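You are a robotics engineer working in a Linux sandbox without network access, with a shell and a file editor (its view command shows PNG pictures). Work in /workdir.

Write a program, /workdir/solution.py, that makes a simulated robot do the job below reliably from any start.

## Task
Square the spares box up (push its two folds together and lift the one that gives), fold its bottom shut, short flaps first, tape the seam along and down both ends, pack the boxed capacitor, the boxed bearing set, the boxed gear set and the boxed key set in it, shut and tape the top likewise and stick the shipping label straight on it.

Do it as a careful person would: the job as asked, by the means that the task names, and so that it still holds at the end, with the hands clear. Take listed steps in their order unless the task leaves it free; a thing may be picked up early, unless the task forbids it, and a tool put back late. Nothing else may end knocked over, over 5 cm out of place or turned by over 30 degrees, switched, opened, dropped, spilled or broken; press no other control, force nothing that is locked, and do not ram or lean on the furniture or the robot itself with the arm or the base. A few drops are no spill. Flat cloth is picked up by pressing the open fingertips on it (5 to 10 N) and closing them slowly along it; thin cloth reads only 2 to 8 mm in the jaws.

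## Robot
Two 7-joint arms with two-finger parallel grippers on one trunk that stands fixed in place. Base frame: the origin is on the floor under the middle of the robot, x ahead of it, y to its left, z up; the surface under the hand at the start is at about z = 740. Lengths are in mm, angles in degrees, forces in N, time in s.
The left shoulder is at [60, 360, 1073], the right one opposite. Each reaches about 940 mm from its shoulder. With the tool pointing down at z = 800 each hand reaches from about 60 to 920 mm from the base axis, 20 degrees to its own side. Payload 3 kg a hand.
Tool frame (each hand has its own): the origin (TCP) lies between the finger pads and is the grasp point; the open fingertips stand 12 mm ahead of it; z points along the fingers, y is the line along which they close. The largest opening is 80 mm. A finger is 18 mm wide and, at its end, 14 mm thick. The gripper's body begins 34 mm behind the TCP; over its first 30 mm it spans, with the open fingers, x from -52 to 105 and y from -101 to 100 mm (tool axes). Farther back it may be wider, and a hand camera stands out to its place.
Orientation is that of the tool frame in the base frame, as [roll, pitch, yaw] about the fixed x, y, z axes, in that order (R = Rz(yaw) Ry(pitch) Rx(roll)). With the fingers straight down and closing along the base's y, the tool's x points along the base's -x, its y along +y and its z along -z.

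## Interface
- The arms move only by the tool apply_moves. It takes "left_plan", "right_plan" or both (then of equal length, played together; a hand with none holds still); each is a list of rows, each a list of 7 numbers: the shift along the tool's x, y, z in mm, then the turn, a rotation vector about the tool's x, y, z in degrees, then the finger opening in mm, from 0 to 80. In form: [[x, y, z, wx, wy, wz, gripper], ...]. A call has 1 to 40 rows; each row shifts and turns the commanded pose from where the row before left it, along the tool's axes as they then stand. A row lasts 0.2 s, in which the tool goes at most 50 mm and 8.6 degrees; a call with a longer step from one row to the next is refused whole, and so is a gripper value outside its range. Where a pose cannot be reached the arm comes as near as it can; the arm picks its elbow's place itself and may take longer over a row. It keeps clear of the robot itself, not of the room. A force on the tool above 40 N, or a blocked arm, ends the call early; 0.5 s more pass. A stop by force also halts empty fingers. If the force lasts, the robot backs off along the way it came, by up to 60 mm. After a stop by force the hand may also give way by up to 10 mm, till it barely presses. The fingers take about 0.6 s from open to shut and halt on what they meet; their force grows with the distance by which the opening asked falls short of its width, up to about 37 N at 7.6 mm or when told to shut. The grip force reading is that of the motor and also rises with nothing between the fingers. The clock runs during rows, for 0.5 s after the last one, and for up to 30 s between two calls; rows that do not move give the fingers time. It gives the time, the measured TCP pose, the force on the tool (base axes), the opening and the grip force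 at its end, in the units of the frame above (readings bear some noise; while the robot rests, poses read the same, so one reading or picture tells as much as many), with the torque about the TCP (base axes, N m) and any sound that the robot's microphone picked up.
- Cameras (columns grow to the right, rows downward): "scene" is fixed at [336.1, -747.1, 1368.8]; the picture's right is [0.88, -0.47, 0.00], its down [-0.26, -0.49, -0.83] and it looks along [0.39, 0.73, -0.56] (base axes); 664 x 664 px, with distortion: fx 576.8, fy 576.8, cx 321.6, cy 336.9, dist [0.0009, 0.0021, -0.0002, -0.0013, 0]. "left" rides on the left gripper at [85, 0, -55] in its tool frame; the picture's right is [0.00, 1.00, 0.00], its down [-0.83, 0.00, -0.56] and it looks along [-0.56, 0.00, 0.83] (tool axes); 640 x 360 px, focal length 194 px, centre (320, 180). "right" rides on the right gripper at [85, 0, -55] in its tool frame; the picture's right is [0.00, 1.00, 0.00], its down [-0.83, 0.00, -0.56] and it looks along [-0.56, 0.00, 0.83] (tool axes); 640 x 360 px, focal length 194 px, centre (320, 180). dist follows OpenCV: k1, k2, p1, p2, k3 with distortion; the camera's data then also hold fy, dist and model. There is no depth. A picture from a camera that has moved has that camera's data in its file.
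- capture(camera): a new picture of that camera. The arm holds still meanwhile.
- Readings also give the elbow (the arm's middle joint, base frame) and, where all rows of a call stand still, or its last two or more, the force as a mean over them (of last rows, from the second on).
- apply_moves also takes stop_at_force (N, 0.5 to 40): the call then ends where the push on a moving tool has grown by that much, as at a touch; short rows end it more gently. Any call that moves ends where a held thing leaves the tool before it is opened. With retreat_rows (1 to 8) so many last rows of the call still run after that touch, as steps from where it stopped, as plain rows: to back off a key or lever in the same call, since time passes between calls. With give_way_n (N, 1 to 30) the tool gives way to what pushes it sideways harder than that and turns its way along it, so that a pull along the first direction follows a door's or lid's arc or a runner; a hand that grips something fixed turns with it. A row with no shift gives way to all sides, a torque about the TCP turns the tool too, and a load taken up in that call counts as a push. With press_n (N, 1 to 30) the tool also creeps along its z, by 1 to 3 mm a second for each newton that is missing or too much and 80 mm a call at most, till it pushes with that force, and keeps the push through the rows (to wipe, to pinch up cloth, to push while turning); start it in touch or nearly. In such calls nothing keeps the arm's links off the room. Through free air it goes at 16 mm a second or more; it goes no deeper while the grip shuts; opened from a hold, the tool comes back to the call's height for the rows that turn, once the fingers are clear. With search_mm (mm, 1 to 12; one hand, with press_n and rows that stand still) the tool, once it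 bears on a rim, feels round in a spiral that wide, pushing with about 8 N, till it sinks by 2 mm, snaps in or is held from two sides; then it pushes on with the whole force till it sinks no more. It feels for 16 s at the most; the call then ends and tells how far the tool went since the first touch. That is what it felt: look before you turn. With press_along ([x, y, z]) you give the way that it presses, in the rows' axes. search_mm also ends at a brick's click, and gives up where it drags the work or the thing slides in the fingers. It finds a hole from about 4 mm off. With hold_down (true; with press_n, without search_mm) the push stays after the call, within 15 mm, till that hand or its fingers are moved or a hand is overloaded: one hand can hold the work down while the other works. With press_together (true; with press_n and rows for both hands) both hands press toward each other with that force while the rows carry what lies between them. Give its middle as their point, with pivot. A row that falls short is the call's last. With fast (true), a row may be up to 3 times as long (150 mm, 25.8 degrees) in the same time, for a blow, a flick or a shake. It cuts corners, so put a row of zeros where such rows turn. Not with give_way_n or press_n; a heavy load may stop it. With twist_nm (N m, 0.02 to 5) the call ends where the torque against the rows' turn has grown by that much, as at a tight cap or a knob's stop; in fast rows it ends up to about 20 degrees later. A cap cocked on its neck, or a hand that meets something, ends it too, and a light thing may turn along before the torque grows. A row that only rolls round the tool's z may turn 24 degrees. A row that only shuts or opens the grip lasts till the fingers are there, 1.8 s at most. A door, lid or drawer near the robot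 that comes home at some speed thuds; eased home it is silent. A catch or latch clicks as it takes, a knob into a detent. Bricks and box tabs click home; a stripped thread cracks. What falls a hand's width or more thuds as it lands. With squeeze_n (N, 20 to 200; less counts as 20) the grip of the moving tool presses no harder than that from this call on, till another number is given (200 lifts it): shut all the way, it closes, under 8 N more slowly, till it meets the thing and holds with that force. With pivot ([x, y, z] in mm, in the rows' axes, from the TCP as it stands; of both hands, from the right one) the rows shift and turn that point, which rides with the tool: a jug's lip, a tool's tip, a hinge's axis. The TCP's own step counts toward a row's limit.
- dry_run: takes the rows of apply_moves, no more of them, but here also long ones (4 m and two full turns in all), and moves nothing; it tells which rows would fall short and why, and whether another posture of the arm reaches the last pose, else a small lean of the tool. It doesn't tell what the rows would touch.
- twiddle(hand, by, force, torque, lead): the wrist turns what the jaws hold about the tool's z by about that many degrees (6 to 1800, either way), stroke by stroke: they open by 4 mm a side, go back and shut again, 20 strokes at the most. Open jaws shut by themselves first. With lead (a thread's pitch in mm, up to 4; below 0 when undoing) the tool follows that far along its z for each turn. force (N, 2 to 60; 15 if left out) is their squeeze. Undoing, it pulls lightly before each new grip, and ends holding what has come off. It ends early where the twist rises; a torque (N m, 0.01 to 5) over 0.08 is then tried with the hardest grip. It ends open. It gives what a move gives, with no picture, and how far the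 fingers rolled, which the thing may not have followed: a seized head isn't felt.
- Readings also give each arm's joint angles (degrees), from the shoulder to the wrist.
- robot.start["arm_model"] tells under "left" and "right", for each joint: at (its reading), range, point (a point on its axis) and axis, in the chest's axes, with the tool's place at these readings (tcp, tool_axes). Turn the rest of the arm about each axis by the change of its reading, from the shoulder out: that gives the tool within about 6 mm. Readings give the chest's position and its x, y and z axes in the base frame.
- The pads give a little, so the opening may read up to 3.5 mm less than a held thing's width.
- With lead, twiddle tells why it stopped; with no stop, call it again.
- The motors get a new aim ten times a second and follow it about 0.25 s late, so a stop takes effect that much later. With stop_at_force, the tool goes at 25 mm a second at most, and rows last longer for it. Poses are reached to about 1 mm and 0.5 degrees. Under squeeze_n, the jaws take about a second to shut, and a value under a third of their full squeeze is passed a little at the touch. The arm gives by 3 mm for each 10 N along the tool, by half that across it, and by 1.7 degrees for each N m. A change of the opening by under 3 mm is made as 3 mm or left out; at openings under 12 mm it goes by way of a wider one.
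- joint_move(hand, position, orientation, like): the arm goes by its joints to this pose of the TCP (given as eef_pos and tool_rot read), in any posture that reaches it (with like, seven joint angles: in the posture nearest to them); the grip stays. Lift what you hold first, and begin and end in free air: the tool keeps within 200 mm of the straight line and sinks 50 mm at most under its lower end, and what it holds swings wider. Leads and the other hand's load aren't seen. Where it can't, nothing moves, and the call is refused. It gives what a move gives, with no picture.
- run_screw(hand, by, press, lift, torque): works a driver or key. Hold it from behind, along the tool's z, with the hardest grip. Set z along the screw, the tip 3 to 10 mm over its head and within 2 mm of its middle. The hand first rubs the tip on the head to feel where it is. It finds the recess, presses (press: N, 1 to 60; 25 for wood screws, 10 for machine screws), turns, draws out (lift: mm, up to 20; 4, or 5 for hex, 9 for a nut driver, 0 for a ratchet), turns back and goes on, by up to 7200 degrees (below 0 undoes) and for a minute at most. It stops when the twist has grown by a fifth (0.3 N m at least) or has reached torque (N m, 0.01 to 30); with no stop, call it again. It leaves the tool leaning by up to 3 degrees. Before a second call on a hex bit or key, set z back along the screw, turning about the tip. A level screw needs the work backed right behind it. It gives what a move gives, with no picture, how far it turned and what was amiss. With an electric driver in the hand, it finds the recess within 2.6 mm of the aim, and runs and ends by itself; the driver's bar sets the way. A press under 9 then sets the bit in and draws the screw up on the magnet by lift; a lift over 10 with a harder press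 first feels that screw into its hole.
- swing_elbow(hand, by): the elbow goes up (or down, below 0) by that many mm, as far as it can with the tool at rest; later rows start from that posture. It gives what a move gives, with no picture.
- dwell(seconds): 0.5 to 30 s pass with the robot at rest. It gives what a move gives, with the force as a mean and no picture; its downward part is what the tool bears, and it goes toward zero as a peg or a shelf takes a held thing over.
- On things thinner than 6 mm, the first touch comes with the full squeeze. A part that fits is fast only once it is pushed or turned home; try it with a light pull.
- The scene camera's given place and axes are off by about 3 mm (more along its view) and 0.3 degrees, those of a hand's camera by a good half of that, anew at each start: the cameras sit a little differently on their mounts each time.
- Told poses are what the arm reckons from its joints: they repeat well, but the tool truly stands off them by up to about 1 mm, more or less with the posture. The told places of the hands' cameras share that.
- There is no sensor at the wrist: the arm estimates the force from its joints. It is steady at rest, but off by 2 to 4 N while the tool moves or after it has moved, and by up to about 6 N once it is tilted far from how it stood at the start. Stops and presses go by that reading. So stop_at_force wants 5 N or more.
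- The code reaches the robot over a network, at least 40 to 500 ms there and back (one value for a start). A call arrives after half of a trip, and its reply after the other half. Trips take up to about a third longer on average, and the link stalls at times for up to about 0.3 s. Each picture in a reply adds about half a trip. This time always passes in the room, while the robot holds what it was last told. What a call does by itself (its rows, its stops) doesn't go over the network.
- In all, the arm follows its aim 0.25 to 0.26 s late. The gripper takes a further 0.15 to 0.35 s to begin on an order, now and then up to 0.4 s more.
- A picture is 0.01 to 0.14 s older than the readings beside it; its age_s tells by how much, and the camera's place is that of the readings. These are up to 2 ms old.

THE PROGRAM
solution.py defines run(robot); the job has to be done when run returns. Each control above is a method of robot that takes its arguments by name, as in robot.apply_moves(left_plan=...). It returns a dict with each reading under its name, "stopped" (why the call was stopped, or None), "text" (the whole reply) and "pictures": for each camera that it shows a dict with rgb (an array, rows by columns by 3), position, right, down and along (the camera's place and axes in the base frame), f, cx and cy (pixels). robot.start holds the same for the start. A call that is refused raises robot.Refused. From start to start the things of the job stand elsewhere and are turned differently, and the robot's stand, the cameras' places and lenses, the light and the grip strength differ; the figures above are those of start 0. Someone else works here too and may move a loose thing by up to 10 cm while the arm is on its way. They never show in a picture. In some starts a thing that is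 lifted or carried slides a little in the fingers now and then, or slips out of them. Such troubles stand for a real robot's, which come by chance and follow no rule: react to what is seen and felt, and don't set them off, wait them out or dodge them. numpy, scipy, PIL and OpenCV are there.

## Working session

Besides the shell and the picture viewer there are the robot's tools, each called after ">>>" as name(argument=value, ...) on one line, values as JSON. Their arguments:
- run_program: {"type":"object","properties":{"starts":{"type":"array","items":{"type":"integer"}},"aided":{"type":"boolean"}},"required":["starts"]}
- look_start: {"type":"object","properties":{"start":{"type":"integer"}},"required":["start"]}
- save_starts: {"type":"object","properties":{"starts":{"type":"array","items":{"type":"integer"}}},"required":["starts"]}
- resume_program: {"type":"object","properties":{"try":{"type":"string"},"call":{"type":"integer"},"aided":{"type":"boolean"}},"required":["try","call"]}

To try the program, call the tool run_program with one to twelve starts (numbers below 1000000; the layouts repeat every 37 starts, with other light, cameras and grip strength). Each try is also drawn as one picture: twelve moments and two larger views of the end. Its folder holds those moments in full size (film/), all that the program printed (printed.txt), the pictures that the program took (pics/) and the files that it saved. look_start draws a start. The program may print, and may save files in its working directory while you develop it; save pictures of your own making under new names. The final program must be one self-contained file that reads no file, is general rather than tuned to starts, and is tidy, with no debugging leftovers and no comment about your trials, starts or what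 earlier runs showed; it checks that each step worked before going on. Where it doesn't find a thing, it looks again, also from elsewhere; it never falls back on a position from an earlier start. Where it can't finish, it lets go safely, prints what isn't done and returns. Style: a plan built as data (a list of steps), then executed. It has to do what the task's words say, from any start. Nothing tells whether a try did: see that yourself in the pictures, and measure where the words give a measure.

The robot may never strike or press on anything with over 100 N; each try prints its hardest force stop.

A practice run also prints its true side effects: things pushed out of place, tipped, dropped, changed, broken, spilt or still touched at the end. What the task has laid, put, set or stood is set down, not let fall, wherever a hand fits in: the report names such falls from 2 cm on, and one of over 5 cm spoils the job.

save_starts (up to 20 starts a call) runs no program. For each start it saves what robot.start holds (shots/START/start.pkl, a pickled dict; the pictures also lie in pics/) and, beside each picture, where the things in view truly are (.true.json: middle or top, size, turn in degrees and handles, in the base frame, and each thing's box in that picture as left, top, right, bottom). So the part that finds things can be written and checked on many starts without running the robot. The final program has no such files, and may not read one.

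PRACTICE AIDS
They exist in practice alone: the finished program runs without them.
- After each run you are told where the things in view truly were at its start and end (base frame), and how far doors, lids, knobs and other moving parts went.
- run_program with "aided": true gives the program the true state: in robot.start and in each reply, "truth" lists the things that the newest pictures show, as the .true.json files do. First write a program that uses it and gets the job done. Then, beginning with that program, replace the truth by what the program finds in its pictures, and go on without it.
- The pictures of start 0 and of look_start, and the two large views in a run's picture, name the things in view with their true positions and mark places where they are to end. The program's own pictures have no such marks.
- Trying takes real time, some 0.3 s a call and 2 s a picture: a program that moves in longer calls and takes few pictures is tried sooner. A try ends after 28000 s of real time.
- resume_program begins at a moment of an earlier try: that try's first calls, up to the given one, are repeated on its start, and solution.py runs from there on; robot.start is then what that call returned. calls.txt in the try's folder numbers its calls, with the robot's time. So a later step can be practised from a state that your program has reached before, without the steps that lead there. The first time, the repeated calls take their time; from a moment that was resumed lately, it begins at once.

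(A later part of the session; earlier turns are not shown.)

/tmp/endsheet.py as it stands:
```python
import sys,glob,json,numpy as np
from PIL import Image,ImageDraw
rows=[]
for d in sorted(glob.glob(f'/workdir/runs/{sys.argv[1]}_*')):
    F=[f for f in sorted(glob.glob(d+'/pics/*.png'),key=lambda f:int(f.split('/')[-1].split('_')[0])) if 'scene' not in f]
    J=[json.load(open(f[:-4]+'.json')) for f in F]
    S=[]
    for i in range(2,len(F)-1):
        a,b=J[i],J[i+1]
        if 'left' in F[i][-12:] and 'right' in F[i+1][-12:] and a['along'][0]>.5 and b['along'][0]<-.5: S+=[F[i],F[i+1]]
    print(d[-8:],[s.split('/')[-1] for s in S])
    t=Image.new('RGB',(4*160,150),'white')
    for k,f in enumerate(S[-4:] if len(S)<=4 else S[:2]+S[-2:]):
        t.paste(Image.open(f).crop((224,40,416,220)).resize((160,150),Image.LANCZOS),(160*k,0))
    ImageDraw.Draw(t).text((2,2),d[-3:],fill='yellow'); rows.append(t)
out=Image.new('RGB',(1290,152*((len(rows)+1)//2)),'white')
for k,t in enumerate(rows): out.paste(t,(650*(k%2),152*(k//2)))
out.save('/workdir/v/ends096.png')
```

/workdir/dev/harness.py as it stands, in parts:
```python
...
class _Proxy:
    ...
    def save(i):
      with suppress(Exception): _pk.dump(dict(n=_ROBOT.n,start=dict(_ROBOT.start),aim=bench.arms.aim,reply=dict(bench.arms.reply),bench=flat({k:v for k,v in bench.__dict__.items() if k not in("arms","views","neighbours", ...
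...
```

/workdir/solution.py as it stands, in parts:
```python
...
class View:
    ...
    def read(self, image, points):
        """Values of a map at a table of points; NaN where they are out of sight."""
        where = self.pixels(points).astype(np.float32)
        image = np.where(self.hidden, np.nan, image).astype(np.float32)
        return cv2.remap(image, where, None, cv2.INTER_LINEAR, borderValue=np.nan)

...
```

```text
truly, at the start (base frame, mm): spares box middle [625.0, -120.0, 742.0], turned -90.0 degrees; boxed capacitor middle [772.0, 370.0, 767.0], turned 178.0 degrees; spares box inside top [580.0, -120.0, 818.0], turned -90.0 degrees; boxed bearing set middle [670.0, 373.0, 766.0], turned -176.0 degrees; boxed gear set middle [772.0, 265.0, 769.0], turned 173.0 degrees; boxed key set middle [670.0, 258.0, 765.0], turned -170.0 degrees; shipping label middle [849.0, -345.0, 815.0], turned -90.0 degrees; spares box back wall middle [625.0, -270.0, 751.0], turned to 178.0 degrees (shut 90.0, open 0.0); spares box back top flap middle [714.0, -270.0, 751.0], turned to 0.0 degrees (shut 90.0, open 0.0); spares box right wall middle [625.0, -305.0, 744.0], turned to 2.0 degrees (shut 90.0, open 0.0); spares box back bottom flap middle [536.0, -270.0, 751.0], turned to 0.0 degrees (shut 90.0, open 0.0); spares box right top flap middle [710.0, -305.0, 744.0], turned to -0.0 degrees (shut 90.0, open 0.0); spares box right bottom flap middle [540.0, -305.0, 744.0], turned to -0.0 degrees (shut 90.0, open 0.0); spares box front top flap middle [714.0, -120.0, 742.0], turned to 0.0 degrees (shut 90.0, open 0.0); spares box left wall middle [625.0, -85.0, 748.0], turned to 2.0 degrees (shut 90.0, open 0.0); spares box front bottom flap middle [536.0, -120.0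, 742.0], turned to 0.0 degrees (shut 90.0, open 0.0)
truly, at the end (base frame, mm): spares box middle [595.0, -41.0, 792.0], turned -176.0 degrees; shipping label middle [591.0, 6.0, 845.0], turned -86.0 degrees; spares box front top flap middle [592.0, -3.0, 843.0], turned to 90.1 degrees (shut 90.0, open 0.0); spares box back top flap middle [586.0, 74.0, 843.0], turned to 90.1 degrees (shut 90.0, open 0.0); spares box right top flap middle [516.0, 31.0, 839.0], turned to 89.8 degrees (shut 90.0, open 0.0); spares box left top flap middle [663.0, 41.0, 839.0], turned to 89.8 degrees (shut 90.0, open 0.0); spares box back wall middle [584.0, 112.0, 792.0], turned to 90.3 degrees (shut 90.0, open 0.0); spares box right wall middle [478.0, 28.0, 792.0], turned to 89.7 degrees (shut 90.0, open 0.0); spares box left wall middle [701.0, 43.0, 792.0], turned to 89.7 degrees (shut 90.0, open 0.0); picking board middle [723.0, 314.0, 746.0], turned -179.0 degrees
truly, parts that move: spares box back wall turns from 90 (shut) to 0 (open) degrees: 178 at the start, 45.5 to 178 on the way, 90.3 at the end; spares box back top flap turns from 90 (shut) to 0 (open) degrees: 0 at the start, -60.9 to 90.2 on the way, 90.1 at the end; spares box right wall turns from 90 (shut) to 0 (open) degrees: 2 at the start, 2 to 134.5 on the way, 89.7 at the end; spares box back bottom flap turns from 90 (shut) to 0 (open) degrees: 0 at the start, -8.6 to 90.1 on the way, 90 at the end; spares box right top flap turns from 90 (shut) to 0 (open) degrees: -0 at the start, -1.5 to 114.8 on the way, 89.8 at the end; spares box right bottom flap turns from 90 (shut) to 0 (open) degrees: -0 at the start, -1.9 to 114.7 on the way, 89.7 at the end; spares box front top flap turns from 90 (shut)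 to 0 (open) degrees: 0 at the start, -60.9 to 90.3 on the way, 90.1 at the end; spares box left wall turns from 90 (shut) to 0 (open) degrees: 2 at the start, 2 to 134.5 on the way, 89.7 at the end
pack the bearing set: the left hand stopped (stopped in row 4 (left hand): the held thing left the tool; the commanded pose is now the measured one)
pack the key set: the hand missed the key set
The box is packed, taped and labelled.

start 206: the program ran to its end; ended at 1095 s after 443 calls; force stops 0; side effects: none; picture: runs/098_start206/film.png
truly, at the start (base frame, mm): spares box middle [597.0, -134.0, 742.0], turned -102.0 degrees; boxed capacitor middle [713.0, 216.0, 767.0], turned 170.0 degrees; spares box inside top [553.0, -125.0, 818.0], turned -102.0 degrees; boxed bearing set middle [612.0, 233.0, 766.0], turned 176.0 degrees; boxed gear set middle [698.0, 112.0, 769.0], turned 166.0 degrees; boxed key set middle [596.0, 119.0, 765.0], turned -178.0 degrees; shipping label middle [851.0, -286.0, 815.0], turned -52.0 degrees; spares box back wall middle [566.0, -280.0, 751.0], turned to 178.0 degrees (shut 90.0, open 0.0); spares box back top flap middle [653.0, -298.0, 751.0], turned to 0.0 degrees (shut 90.0, open 0.0); spares box right wall middle [559.0, -315.0, 744.0], turned to 2.0 degrees (shut 90.0, open 0.0); picking board middle [656.0, 167.0, 746.0], turned 173.0 degrees; spares box back bottom flap middle [480.0, -262.0, 751.0], turned to 0.0 degrees (shut 90.0, open 0.0); spares box left wall middle [604.0, -99.0, 748.0], turned to 2.0 degrees (shut 90.0, open 0.0); spares box front top flap middle [684.0, -152.0, 742.0], turned to 0.0 degrees (shut 90.0, open 0.0); spares box right top flap middle [642.0, -332.0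, 744.0], turned to -0.0 degrees (shut 90.0, open 0.0); spares box left top flap middle [687.0, -117.0, 748.0], turned to 0.0 degrees (shut 90.0, open 0.0)
truly, at the end (base frame, mm): spares box middle [624.0, -178.0, 792.0], turned -176.0 degrees; shipping label middle [619.0, -133.0, 845.0], turned -86.0 degrees; spares box front top flap middle [622.0, -140.0, 843.0], turned to 90.3 degrees (shut 90.0, open 0.0); spares box back top flap middle [617.0, -63.0, 843.0], turned to 90.2 degrees (shut 90.0, open 0.0); spares box right top flap middle [546.0, -106.0, 839.0], turned to 90.0 degrees (shut 90.0, open 0.0); spares box left top flap middle [693.0, -96.0, 839.0], turned to 90.0 degrees (shut 90.0, open 0.0); spares box back wall middle [615.0, -24.0, 792.0], turned to 90.0 degrees (shut 90.0, open 0.0); spares box right wall middle [508.0, -108.0, 792.0], turned to 90.0 degrees (shut 90.0, open 0.0); spares box left wall middle [731.0, -94.0, 792.0], turned to 90.0 degrees (shut 90.0, open 0.0); picking board middle [659.0, 172.0, 746.0], turned 172.0 degrees; label feeder middle [872.0, -270.0, 777.0], turned -52.0 degrees
truly, parts that move: spares box back wall turns from 90 (shut) to 0 (open) degrees: 178 at the start, 45.5 to 178 on the way, 90 at the end; spares box back top flap turns from 90 (shut) to 0 (open) degrees: 0 at the start, -60.5 to 90.3 on the way, 90.2 at the end; spares box right wall turns from 90 (shut) to 0 (open) degrees: 2 at the start, 2 to 134.5 on the way, 90 at the end; spares box back bottom flap turns from 90 (shut) to 0 (open) degrees: 0 at the start, -9 to 90.3 on the way, 90 at the end; spares box left wall turns from 90 (shut) to 0 (open) degrees: 2 at the start, 2 to 134.5 on the way, 90 at the end; spares box front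 top flap turns from 90 (shut) to 0 (open) degrees: 0 at the start, -61.4 to 90.3 on the way, 90.3 at the end; spares box right top flap turns from 90 (shut) to 0 (open) degrees: -0 at the start, -1.5 to 114.4 on the way, 90 at the end; spares box left top flap turns from 90 (shut) to 0 (open) degrees: 0 at the start, 0 to 114.8 on the way, 90 at the end
The box is packed, taped and labelled.

start 207: the program ran to its end; ended at 1032 s after 440 calls; force stops 0; side effects: none; picture: runs/098_start207/film.png
truly, at the start (base frame, mm): spares box middle [649.0, -137.0, 742.0], turned -106.0 degrees; boxed capacitor middle [719.0, 281.0, 767.0], turned 178.0 degrees; spares box inside top [606.0, -125.0, 818.0], turned -106.0 degrees; boxed bearing set middle [617.0, 285.0, 766.0], turned -177.0 degrees; boxed gear set middle [719.0, 176.0, 769.0], turned 173.0 degrees; boxed key set middle [617.0, 169.0, 765.0], turned -170.0 degrees; shipping label middle [849.0, -395.0, 815.0], turned -90.0 degrees; picking board middle [670.0, 225.0, 746.0], turned -179.0 degrees; spares box back bottom flap middle [523.0, -257.0, 751.0], turned to 0.0 degrees (shut 90.0, open 0.0); spares box right bottom flap middle [517.0, -292.0, 744.0], turned to -0.0 degrees (shut 90.0, open 0.0); spares box back wall middle [608.0, -281.0, 751.0], turned to 178.0 degrees (shut 90.0, open 0.0); spares box front bottom flap middle [564.0, -113.0, 742.0], turned to 0.0 degrees (shut 90.0, open 0.0); spares box left bottom flap middle [577.0, -80.0, 748.0], turned to 0.0 degrees (shut 90.0, open 0.0); spares box right wall middle [599.0, -315.0, 744.0], turned to 2.0 degrees (shut 90.0, open 0.0); spares box left wall middle [659.0, -103.0, 748.0], turned to 2.0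 degrees (shut 90.0, open 0.0); spares box back top flap middle [694.0, -305.0, 751.0], turned to 0.0 degrees (shut 90.0, open 0.0)
truly, at the end (base frame, mm): spares box middle [589.0, -119.0, 792.0], turned 176.0 degrees; shipping label middle [591.0, -72.0, 845.0], turned -94.0 degrees; spares box back top flap middle [592.0, -3.0, 843.0], turned to 90.2 degrees (shut 90.0, open 0.0); spares box front top flap middle [592.0, -81.0, 843.0], turned to 90.2 degrees (shut 90.0, open 0.0); spares box right top flap middle [519.0, -35.0, 839.0], turned to 89.9 degrees (shut 90.0, open 0.0); spares box left top flap middle [665.0, -49.0, 839.0], turned to 89.9 degrees (shut 90.0, open 0.0); spares box back wall middle [595.0, 35.0, 792.0], turned to 91.9 degrees (shut 90.0, open 0.0); spares box right wall middle [480.0, -34.0, 792.0], turned to 88.1 degrees (shut 90.0, open 0.0); spares box left wall middle [704.0, -50.0, 792.0], turned to 88.0 degrees (shut 90.0, open 0.0); picking board middle [670.0, 225.0, 746.0], turned -179.0 degrees
truly, parts that move: spares box back bottom flap turns from 90 (shut) to 0 (open) degrees: 0 at the start, -9.9 to 90.2 on the way, 90 at the end; spares box right bottom flap turns from 90 (shut) to 0 (open) degrees: -0 at the start, -4 to 115.2 on the way, 89.7 at the end; spares box back wall turns from 90 (shut) to 0 (open) degrees: 178 at the start, 47.7 to 178 on the way, 91.9 at the end; spares box front bottom flap turns from 90 (shut) to 0 (open) degrees: 0 at the start, 0 to 90.3 on the way, 90 at the end; spares box left bottom flap turns from 90 (shut) to 0 (open) degrees: 0 at the start, -1.2 to 114.6 on the way, 89.7 at the end; spares box right wall turns from 90 (shut) to 0 (open) degrees: 2 at the start, 2 to 132.3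 on the way, 88.1 at the end; spares box left wall turns from 90 (shut) to 0 (open) degrees: 2 at the start, 2 to 132.3 on the way, 88 at the end; spares box back top flap turns from 90 (shut) to 0 (open) degrees: 0 at the start, -60.9 to 90.3 on the way, 90.2 at the end
The box is packed, taped and labelled.
```

```bash
cd /workdir && md5sum solution.py runs/098_start196/solution.py && python3 dev/verify.py 098 && cp v/a.png v/verify098.png && sed -i 's#ends096#ends098#' /tmp/endsheet.py && python3 /tmp/endsheet.py 098 && rm -rf /tmp/src_098 && cp -r src /tmp/src_098; python3 -m pyflakes solution.py; grep -n -i "truth\|pickle\|[^_]open(\|debug\|trial\|start [0-9]\|earlier run\|TODO" solution.py; sed -n 1,17p solution.py
```

```text
8887cec4e6c31aff957cdac55c567221  solution.py
8887cec4e6c31aff957cdac55c567221  runs/098_start196/solution.py
start196 ['199_left.png', '202_right.png', '459_left.png', '463_right.png']
start197 ['198_left.png', '201_right.png', '458_left.png', '461_right.png']
start198 ['191_left.png', '194_right.png', '458_left.png', '462_right.png']
start199 ['189_left.png', '193_right.png', '480_left.png', '483_right.png']
start200 ['201_left.png', '204_right.png', '465_left.png', '468_right.png']
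start201 ['192_left.png', '195_right.png', '461_left.png', '464_right.png']
start202 ['190_left.png', '193_right.png', '450_left.png', '453_right.png']
start203 ['196_left.png', '199_right.png', '471_left.png', '474_right.png']
start204 ['200_left.png', '204_right.png', '466_left.png', '469_right.png']
start205 ['191_left.png', '195_right.png', '506_left.png', '509_right.png']
start206 ['195_left.png', '198_right.png', '456_left.png', '459_right.png']
start207 ['192_left.png', '196_right.png', '454_left.png', '457_right.png']
"""Set up a folding box, pack four boxed parts in it, tape it shut and label it.

The job is the list PLAN at the end of this file. Every step looks before it acts, checks its
result and is tried again if the check fails. Lengths are in mm, angles in degrees.
"""
from contextlib import suppress
from dataclasses import astuple, dataclass, replace
from functools import partial
from itertools import product

import cv2
import numpy as np
from scipy.ndimage import map_coordinates
from scipy.optimize import least_squares
from scipy.spatial.transform import Rotation
X, Y, Z = np.eye(3)
python3.13: No module named pyflakes
```

View /workdir/v/verify098.png

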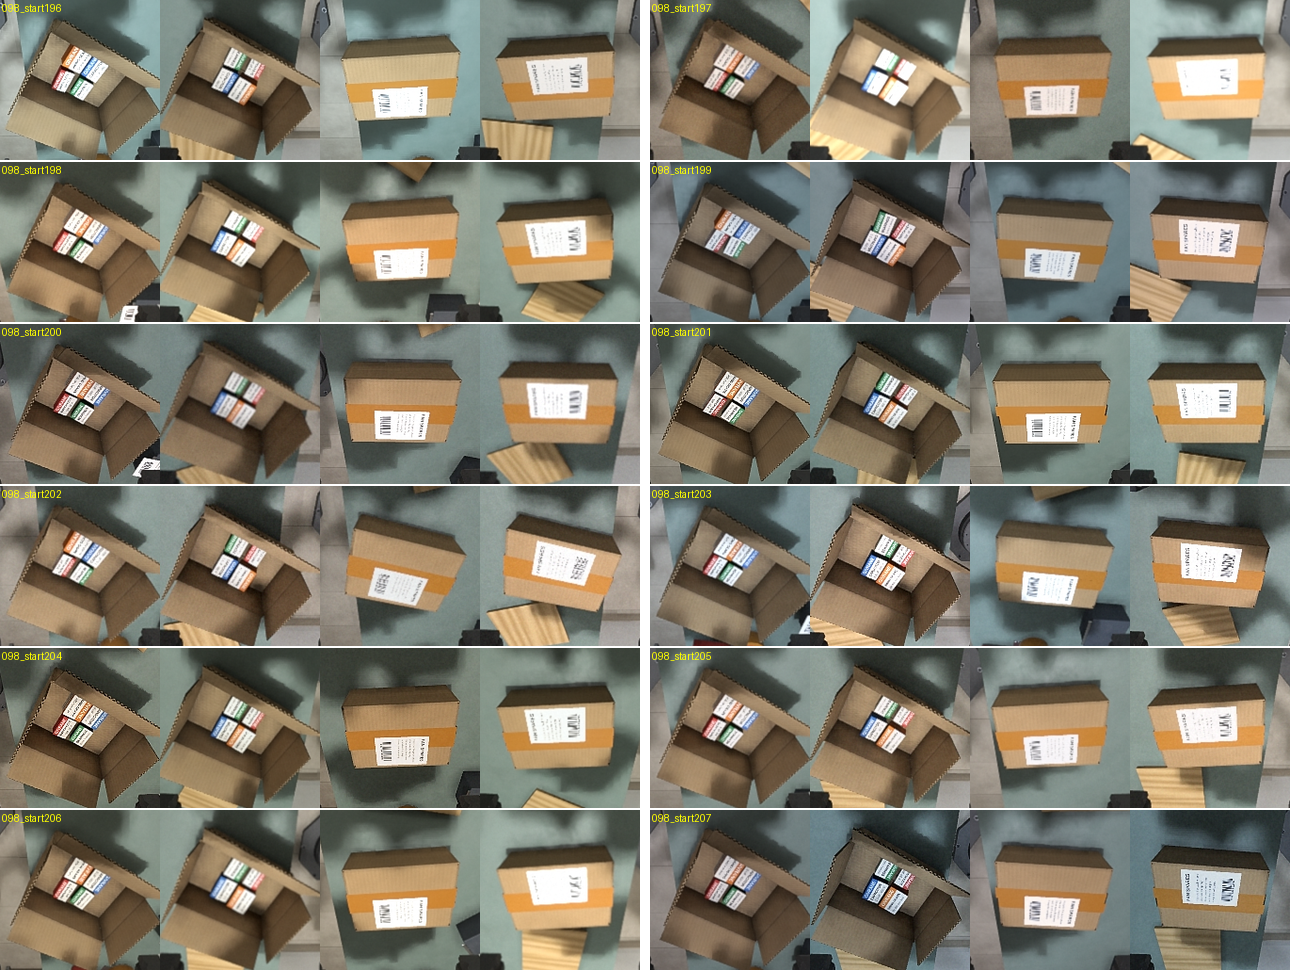

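View /workdir/v/ends098.png

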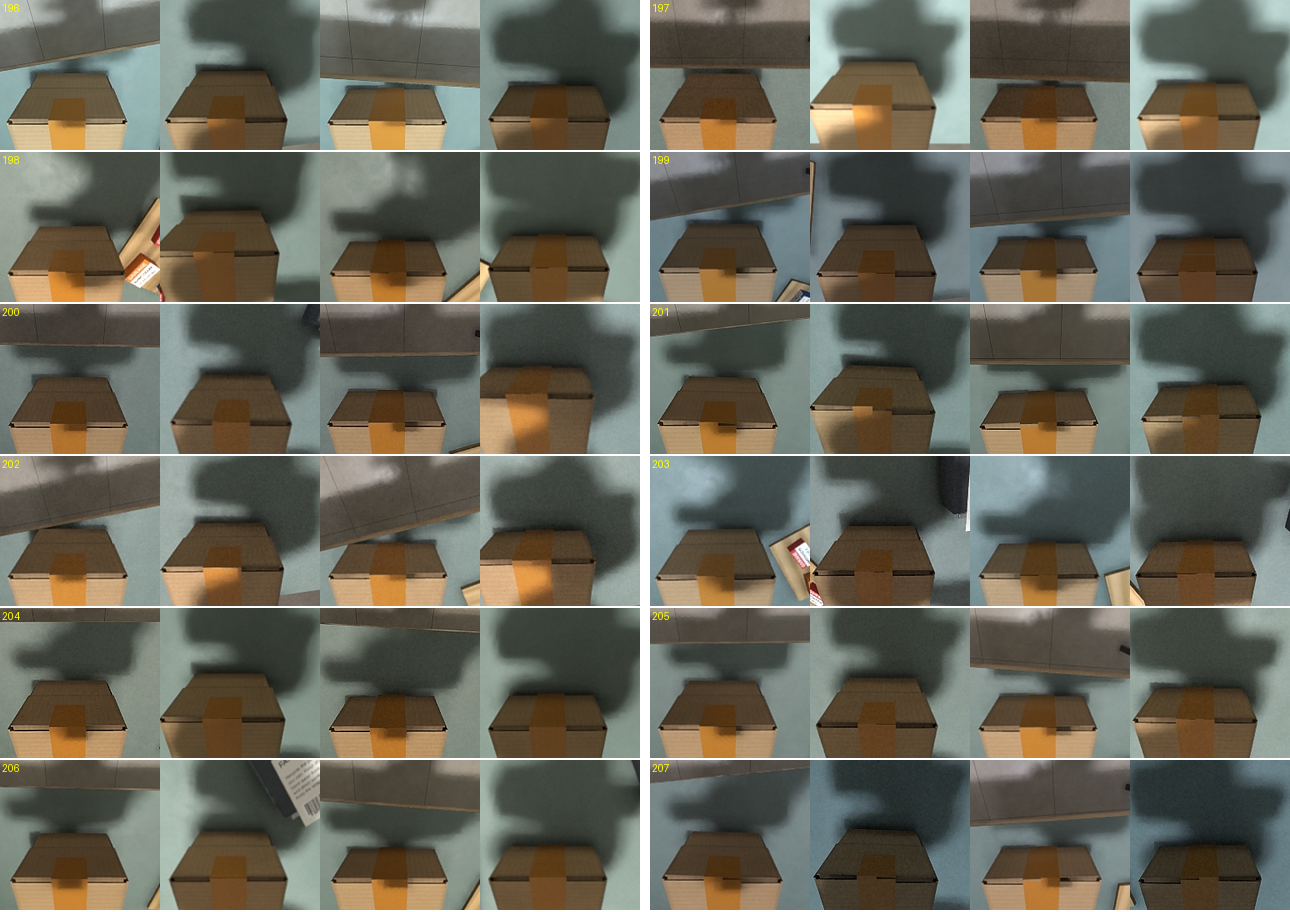

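```bash
cd /workdir && python3 - <<'E'
import ast,builtins,symtable,collections
s=open('solution.py').read(); top=symtable.symtable(s,'solution.py','exec')
defined={x.get_name() for x in top.get_symbols() if x.is_assigned() or x.is_imported() or x.is_namespace()}
def walk(t):
    for x in t.get_symbols():
        if x.is_global() and x.is_referenced() and x.get_name() not in defined and not hasattr(builtins,x.get_name()): print('undefined',t.get_name(),x.get_name())
    for c in t.get_children(): walk(c)
walk(top)
T=ast.parse(s); used=collections.Counter([n.id for n in ast.walk(T) if isinstance(n,ast.Name) and isinstance(n.ctx,ast.Load)]+[n.attr for n in ast.walk(T) if isinstance(n,ast.Attribute)])
print('unused:',[n for n in defined|{n.name for n in ast.walk(T) if isinstance(n,ast.FunctionDef)} if not used[n] and not n.startswith('__')])
E
```

```text
unused: ['run']
```

>>> run_program(starts=[188,194])

```text
start 188: the program ran to its end; ended at 1151 s after 433 calls; force stops 0; side effects: none; picture: runs/099_start188/film.png
truly, at the start (base frame, mm): spares box middle [630.0, -22.0, 742.0], turned -76.0 degrees; boxed capacitor middle [620.0, 260.0, 767.0], turned -27.0 degrees; spares box inside top [586.0, -33.0, 818.0], turned -76.0 degrees; boxed bearing set middle [711.0, 214.0, 766.0], turned -22.0 degrees; boxed gear set middle [665.0, 355.0, 769.0], turned -32.0 degrees; boxed key set middle [760.0, 318.0, 765.0], turned -15.0 degrees; shipping label middle [811.0, -331.0, 815.0], turned -53.0 degrees; spares box back bottom flap middle [580.0, -189.0, 751.0], turned to 0.0 degrees (shut 90.0, open 0.0); spares box back wall middle [666.0, -168.0, 751.0], turned to 178.0 degrees (shut 90.0, open 0.0); spares box front bottom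 flap middle [544.0, -44.0, 742.0], turned to 0.0 degrees (shut 90.0, open 0.0); spares box right bottom flap middle [593.0, -222.0, 744.0], turned to -0.0 degrees (shut 90.0, open 0.0); spares box left bottom flap middle [539.0, -9.0, 748.0], turned to 0.0 degrees (shut 90.0, open 0.0); spares box right wall middle [675.0, -202.0, 744.0], turned to 2.0 degrees (shut 90.0, open 0.0); spares box left wall middle [621.0, 12.0, 748.0], turned to 2.0 degrees (shut 90.0, open 0.0); spares box back top flap middle [752.0, -146.0, 751.0], turned to 0.0 degrees (shut 90.0, open 0.0); spares box right top flap middle [757.0, -181.0, 744.0], turned to -0.0 degrees (shut 90.0, open 0.0)
truly, at the end (base frame, mm): spares box middle [591.0, -88.0, 792.0], turned 177.0 degrees; shipping label middle [594.0, -44.0, 845.0], turned -93.0 degrees; spares box front top flap middle [593.0, -50.0, 843.0], turned to 90.0 degrees (shut 90.0, open 0.0); spares box back top flap middle [595.0, 27.0, 843.0], turned to 90.0 degrees (shut 90.0, open 0.0); spares box right top flap middle [520.0, -7.0, 839.0], turned to 89.7 degrees (shut 90.0, open 0.0); spares box left top flap middle [667.0, -16.0, 839.0], turned to 89.7 degrees (shut 90.0, open 0.0); spares box back wall middle [597.0, 65.0, 792.0], turned to 91.1 degrees (shut 90.0, open 0.0); spares box right wall middle [482.0, -5.0, 792.0], turned to 88.9 degrees (shut 90.0, open 0.0); spares box left wall middle [705.0, -17.0, 792.0], turned to 88.9 degrees (shut 90.0, open 0.0); picking board middle [688.0, 290.0, 746.0], turned -24.0 degrees
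truly, parts that move: spares box back bottom flap turns from 90 (shut) to 0 (open) degrees: 0 at the start, -9.4 to 90.3 on the way, 90 at the end; spares box back wall turns from 90 (shut) to 0 (open) degrees: 178 at the start, 45 to 178 on the way, 91.1 at the end; spares box front bottom flap turns from 90 (shut) to 0 (open) degrees: 0 at the start, -0.6 to 90.3 on the way, 90 at the end; spares box right bottom flap turns from 90 (shut) to 0 (open) degrees: -0 at the start, -0.1 to 115.2 on the way, 89.7 at the end; spares box left bottom flap turns from 90 (shut) to 0 (open) degrees: 0 at the start, -3.6 to 114.6 on the way, 89.7 at the end; spares box right wall turns from 90 (shut) to 0 (open) degrees: 2 at the start, 2 to 135 on the way, 88.9 at the end; spares box left wall turns from 90 (shut) to 0 (open) degrees: 2 at the start, 2 to 135 on the way, 88.9 at the end; spares box back top flap turns from 90 (shut) to 0 (open) degrees: 0 at the start, -61.3 to 90.1 on the way, 90 at the end
The box is packed, taped and labelled.

start 194: the program ran to its end; ended at 1006 s after 436 calls; force stops 0; side effects: none; picture: runs/099_start194/film.png
truly, at the start (base frame, mm): spares box middle [630.0, -75.0, 742.0], turned -87.0 degrees; boxed capacitor middle [834.0, 227.0, 767.0], turned 135.0 degrees; spares box inside top [585.0, -78.0, 818.0], turned -87.0 degrees; boxed bearing set middle [761.0, 298.0, 766.0], turned 141.0 degrees; boxed gear set middle [762.0, 150.0, 769.0], turned 131.0 degrees; boxed key set middle [683.0, 214.0, 765.0], turned 147.0 degrees; shipping label middle [853.0, -293.0, 815.0], turned -75.0 degrees; spares box back wall middle [638.0, -225.0, 751.0], turned to 178.0 degrees (shut 90.0, open 0.0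); spares box back bottom flap middle [549.0, -230.0, 751.0], turned to 0.0 degrees (shut 90.0, open 0.0); spares box right wall middle [640.0, -260.0, 744.0], turned to 2.0 degrees (shut 90.0, open 0.0); spares box right bottom flap middle [555.0, -265.0, 744.0], turned to -0.0 degrees (shut 90.0, open 0.0); picking board middle [760.0, 219.0, 746.0], turned 138.0 degrees; spares box back top flap middle [727.0, -220.0, 751.0], turned to 0.0 degrees (shut 90.0, open 0.0); spares box right top flap middle [725.0, -256.0, 744.0], turned to -0.0 degrees (shut 90.0, open 0.0); red tape gun middle [628.0, -474.0, 769.0], turned 3.0 degrees; spares box front bottom flap middle [541.0, -80.0, 742.0], turned to 0.0 degrees (shut 90.0, open 0.0)
truly, at the end (base frame, mm): spares box middle [605.0, -141.0, 792.0], turned 179.0 degrees; shipping label middle [606.0, -94.0, 845.0], turned -91.0 degrees; spares box front top flap middle [606.0, -103.0, 843.0], turned to 90.3 degrees (shut 90.0, open 0.0); spares box back top flap middle [600.0, -26.0, 843.0], turned to 90.2 degrees (shut 90.0, open 0.0); spares box right top flap middle [529.0, -62.0, 839.0], turned to 90.0 degrees (shut 90.0, open 0.0); spares box left top flap middle [677.0, -66.0, 839.0], turned to 90.0 degrees (shut 90.0, open 0.0); spares box back wall middle [601.0, 13.0, 792.0], turned to 92.5 degrees (shut 90.0, open 0.0); spares box right wall middle [491.0, -63.0, 792.0], turned to 87.5 degrees (shut 90.0, open 0.0); spares box left wall middle [715.0, -65.0, 792.0], turned to 87.5 degrees (shut 90.0, open 0.0); picking board middle [760.0, 219.0, 746.0], turned 138.0 degrees; red tape gun middle [627.0, -466.0, 769.0], turned 4.0 degrees
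truly, parts that move: spares box back wall turns from 90 (shut) to 0 (open) degrees: 178 at the start, 46.4 to 178 on the way, 92.5 at the end; spares box back bottom flap turns from 90 (shut) to 0 (open) degrees: 0 at the start, -8.8 to 90.2 on the way, 90 at the end; spares box right wall turns from 90 (shut) to 0 (open) degrees: 2 at the start, 2 to 133.6 on the way, 87.5 at the end; spares box right bottom flap turns from 90 (shut) to 0 (open) degrees: -0 at the start, -2 to 114.6 on the way, 89.7 at the end; spares box back top flap turns from 90 (shut) to 0 (open) degrees: 0 at the start, -60.9 to 90.3 on the way, 90.2 at the end; spares box right top flap turns from 90 (shut) to 0 (open) degrees: -0 at the start, -1.5 to 114.3 on the way, 90 at the end; spares box front bottom flap turns from 90 (shut) to 0 (open) degrees: 0 at the start, -0.5 to 90.3 on the way, 90 at the end; spares box left wall turns from 90 (shut) to 0 (open) degrees: 2 at the start, 2 to 133.6 on the way, 87.5 at the end
The box is packed, taped and labelled.
```

```bash
cd /workdir && python3 dev/verify.py 099 && cp v/a.png v/verify099.png && sed -i 's#ends098#ends099#' /tmp/endsheet.py && python3 /tmp/endsheet.py 099 && python3 - <<'E'
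from PIL import Image
a,b=Image.open('v/verify099.png'),Image.open('v/ends099.png')
o=Image.new('RGB',(1290,a.height+b.height),'white'); o.paste(a,(0,0)); o.paste(b,(0,a.height)); o.save('v/both099.png')
E
md5sum solution.py runs/099_start194/solution.py
```

```text
start188 ['190_left.png', '194_right.png', '446_left.png', '449_right.png']
start194 ['195_left.png', '199_right.png', '450_left.png', '453_right.png']
8887cec4e6c31aff957cdac55c567221  solution.py
8887cec4e6c31aff957cdac55c567221  runs/099_start194/solution.py
```

View /workdir/v/both099.png

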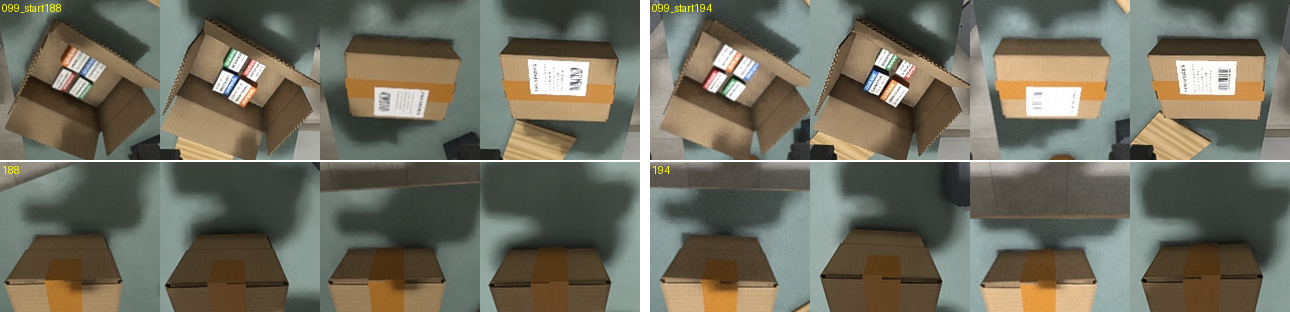

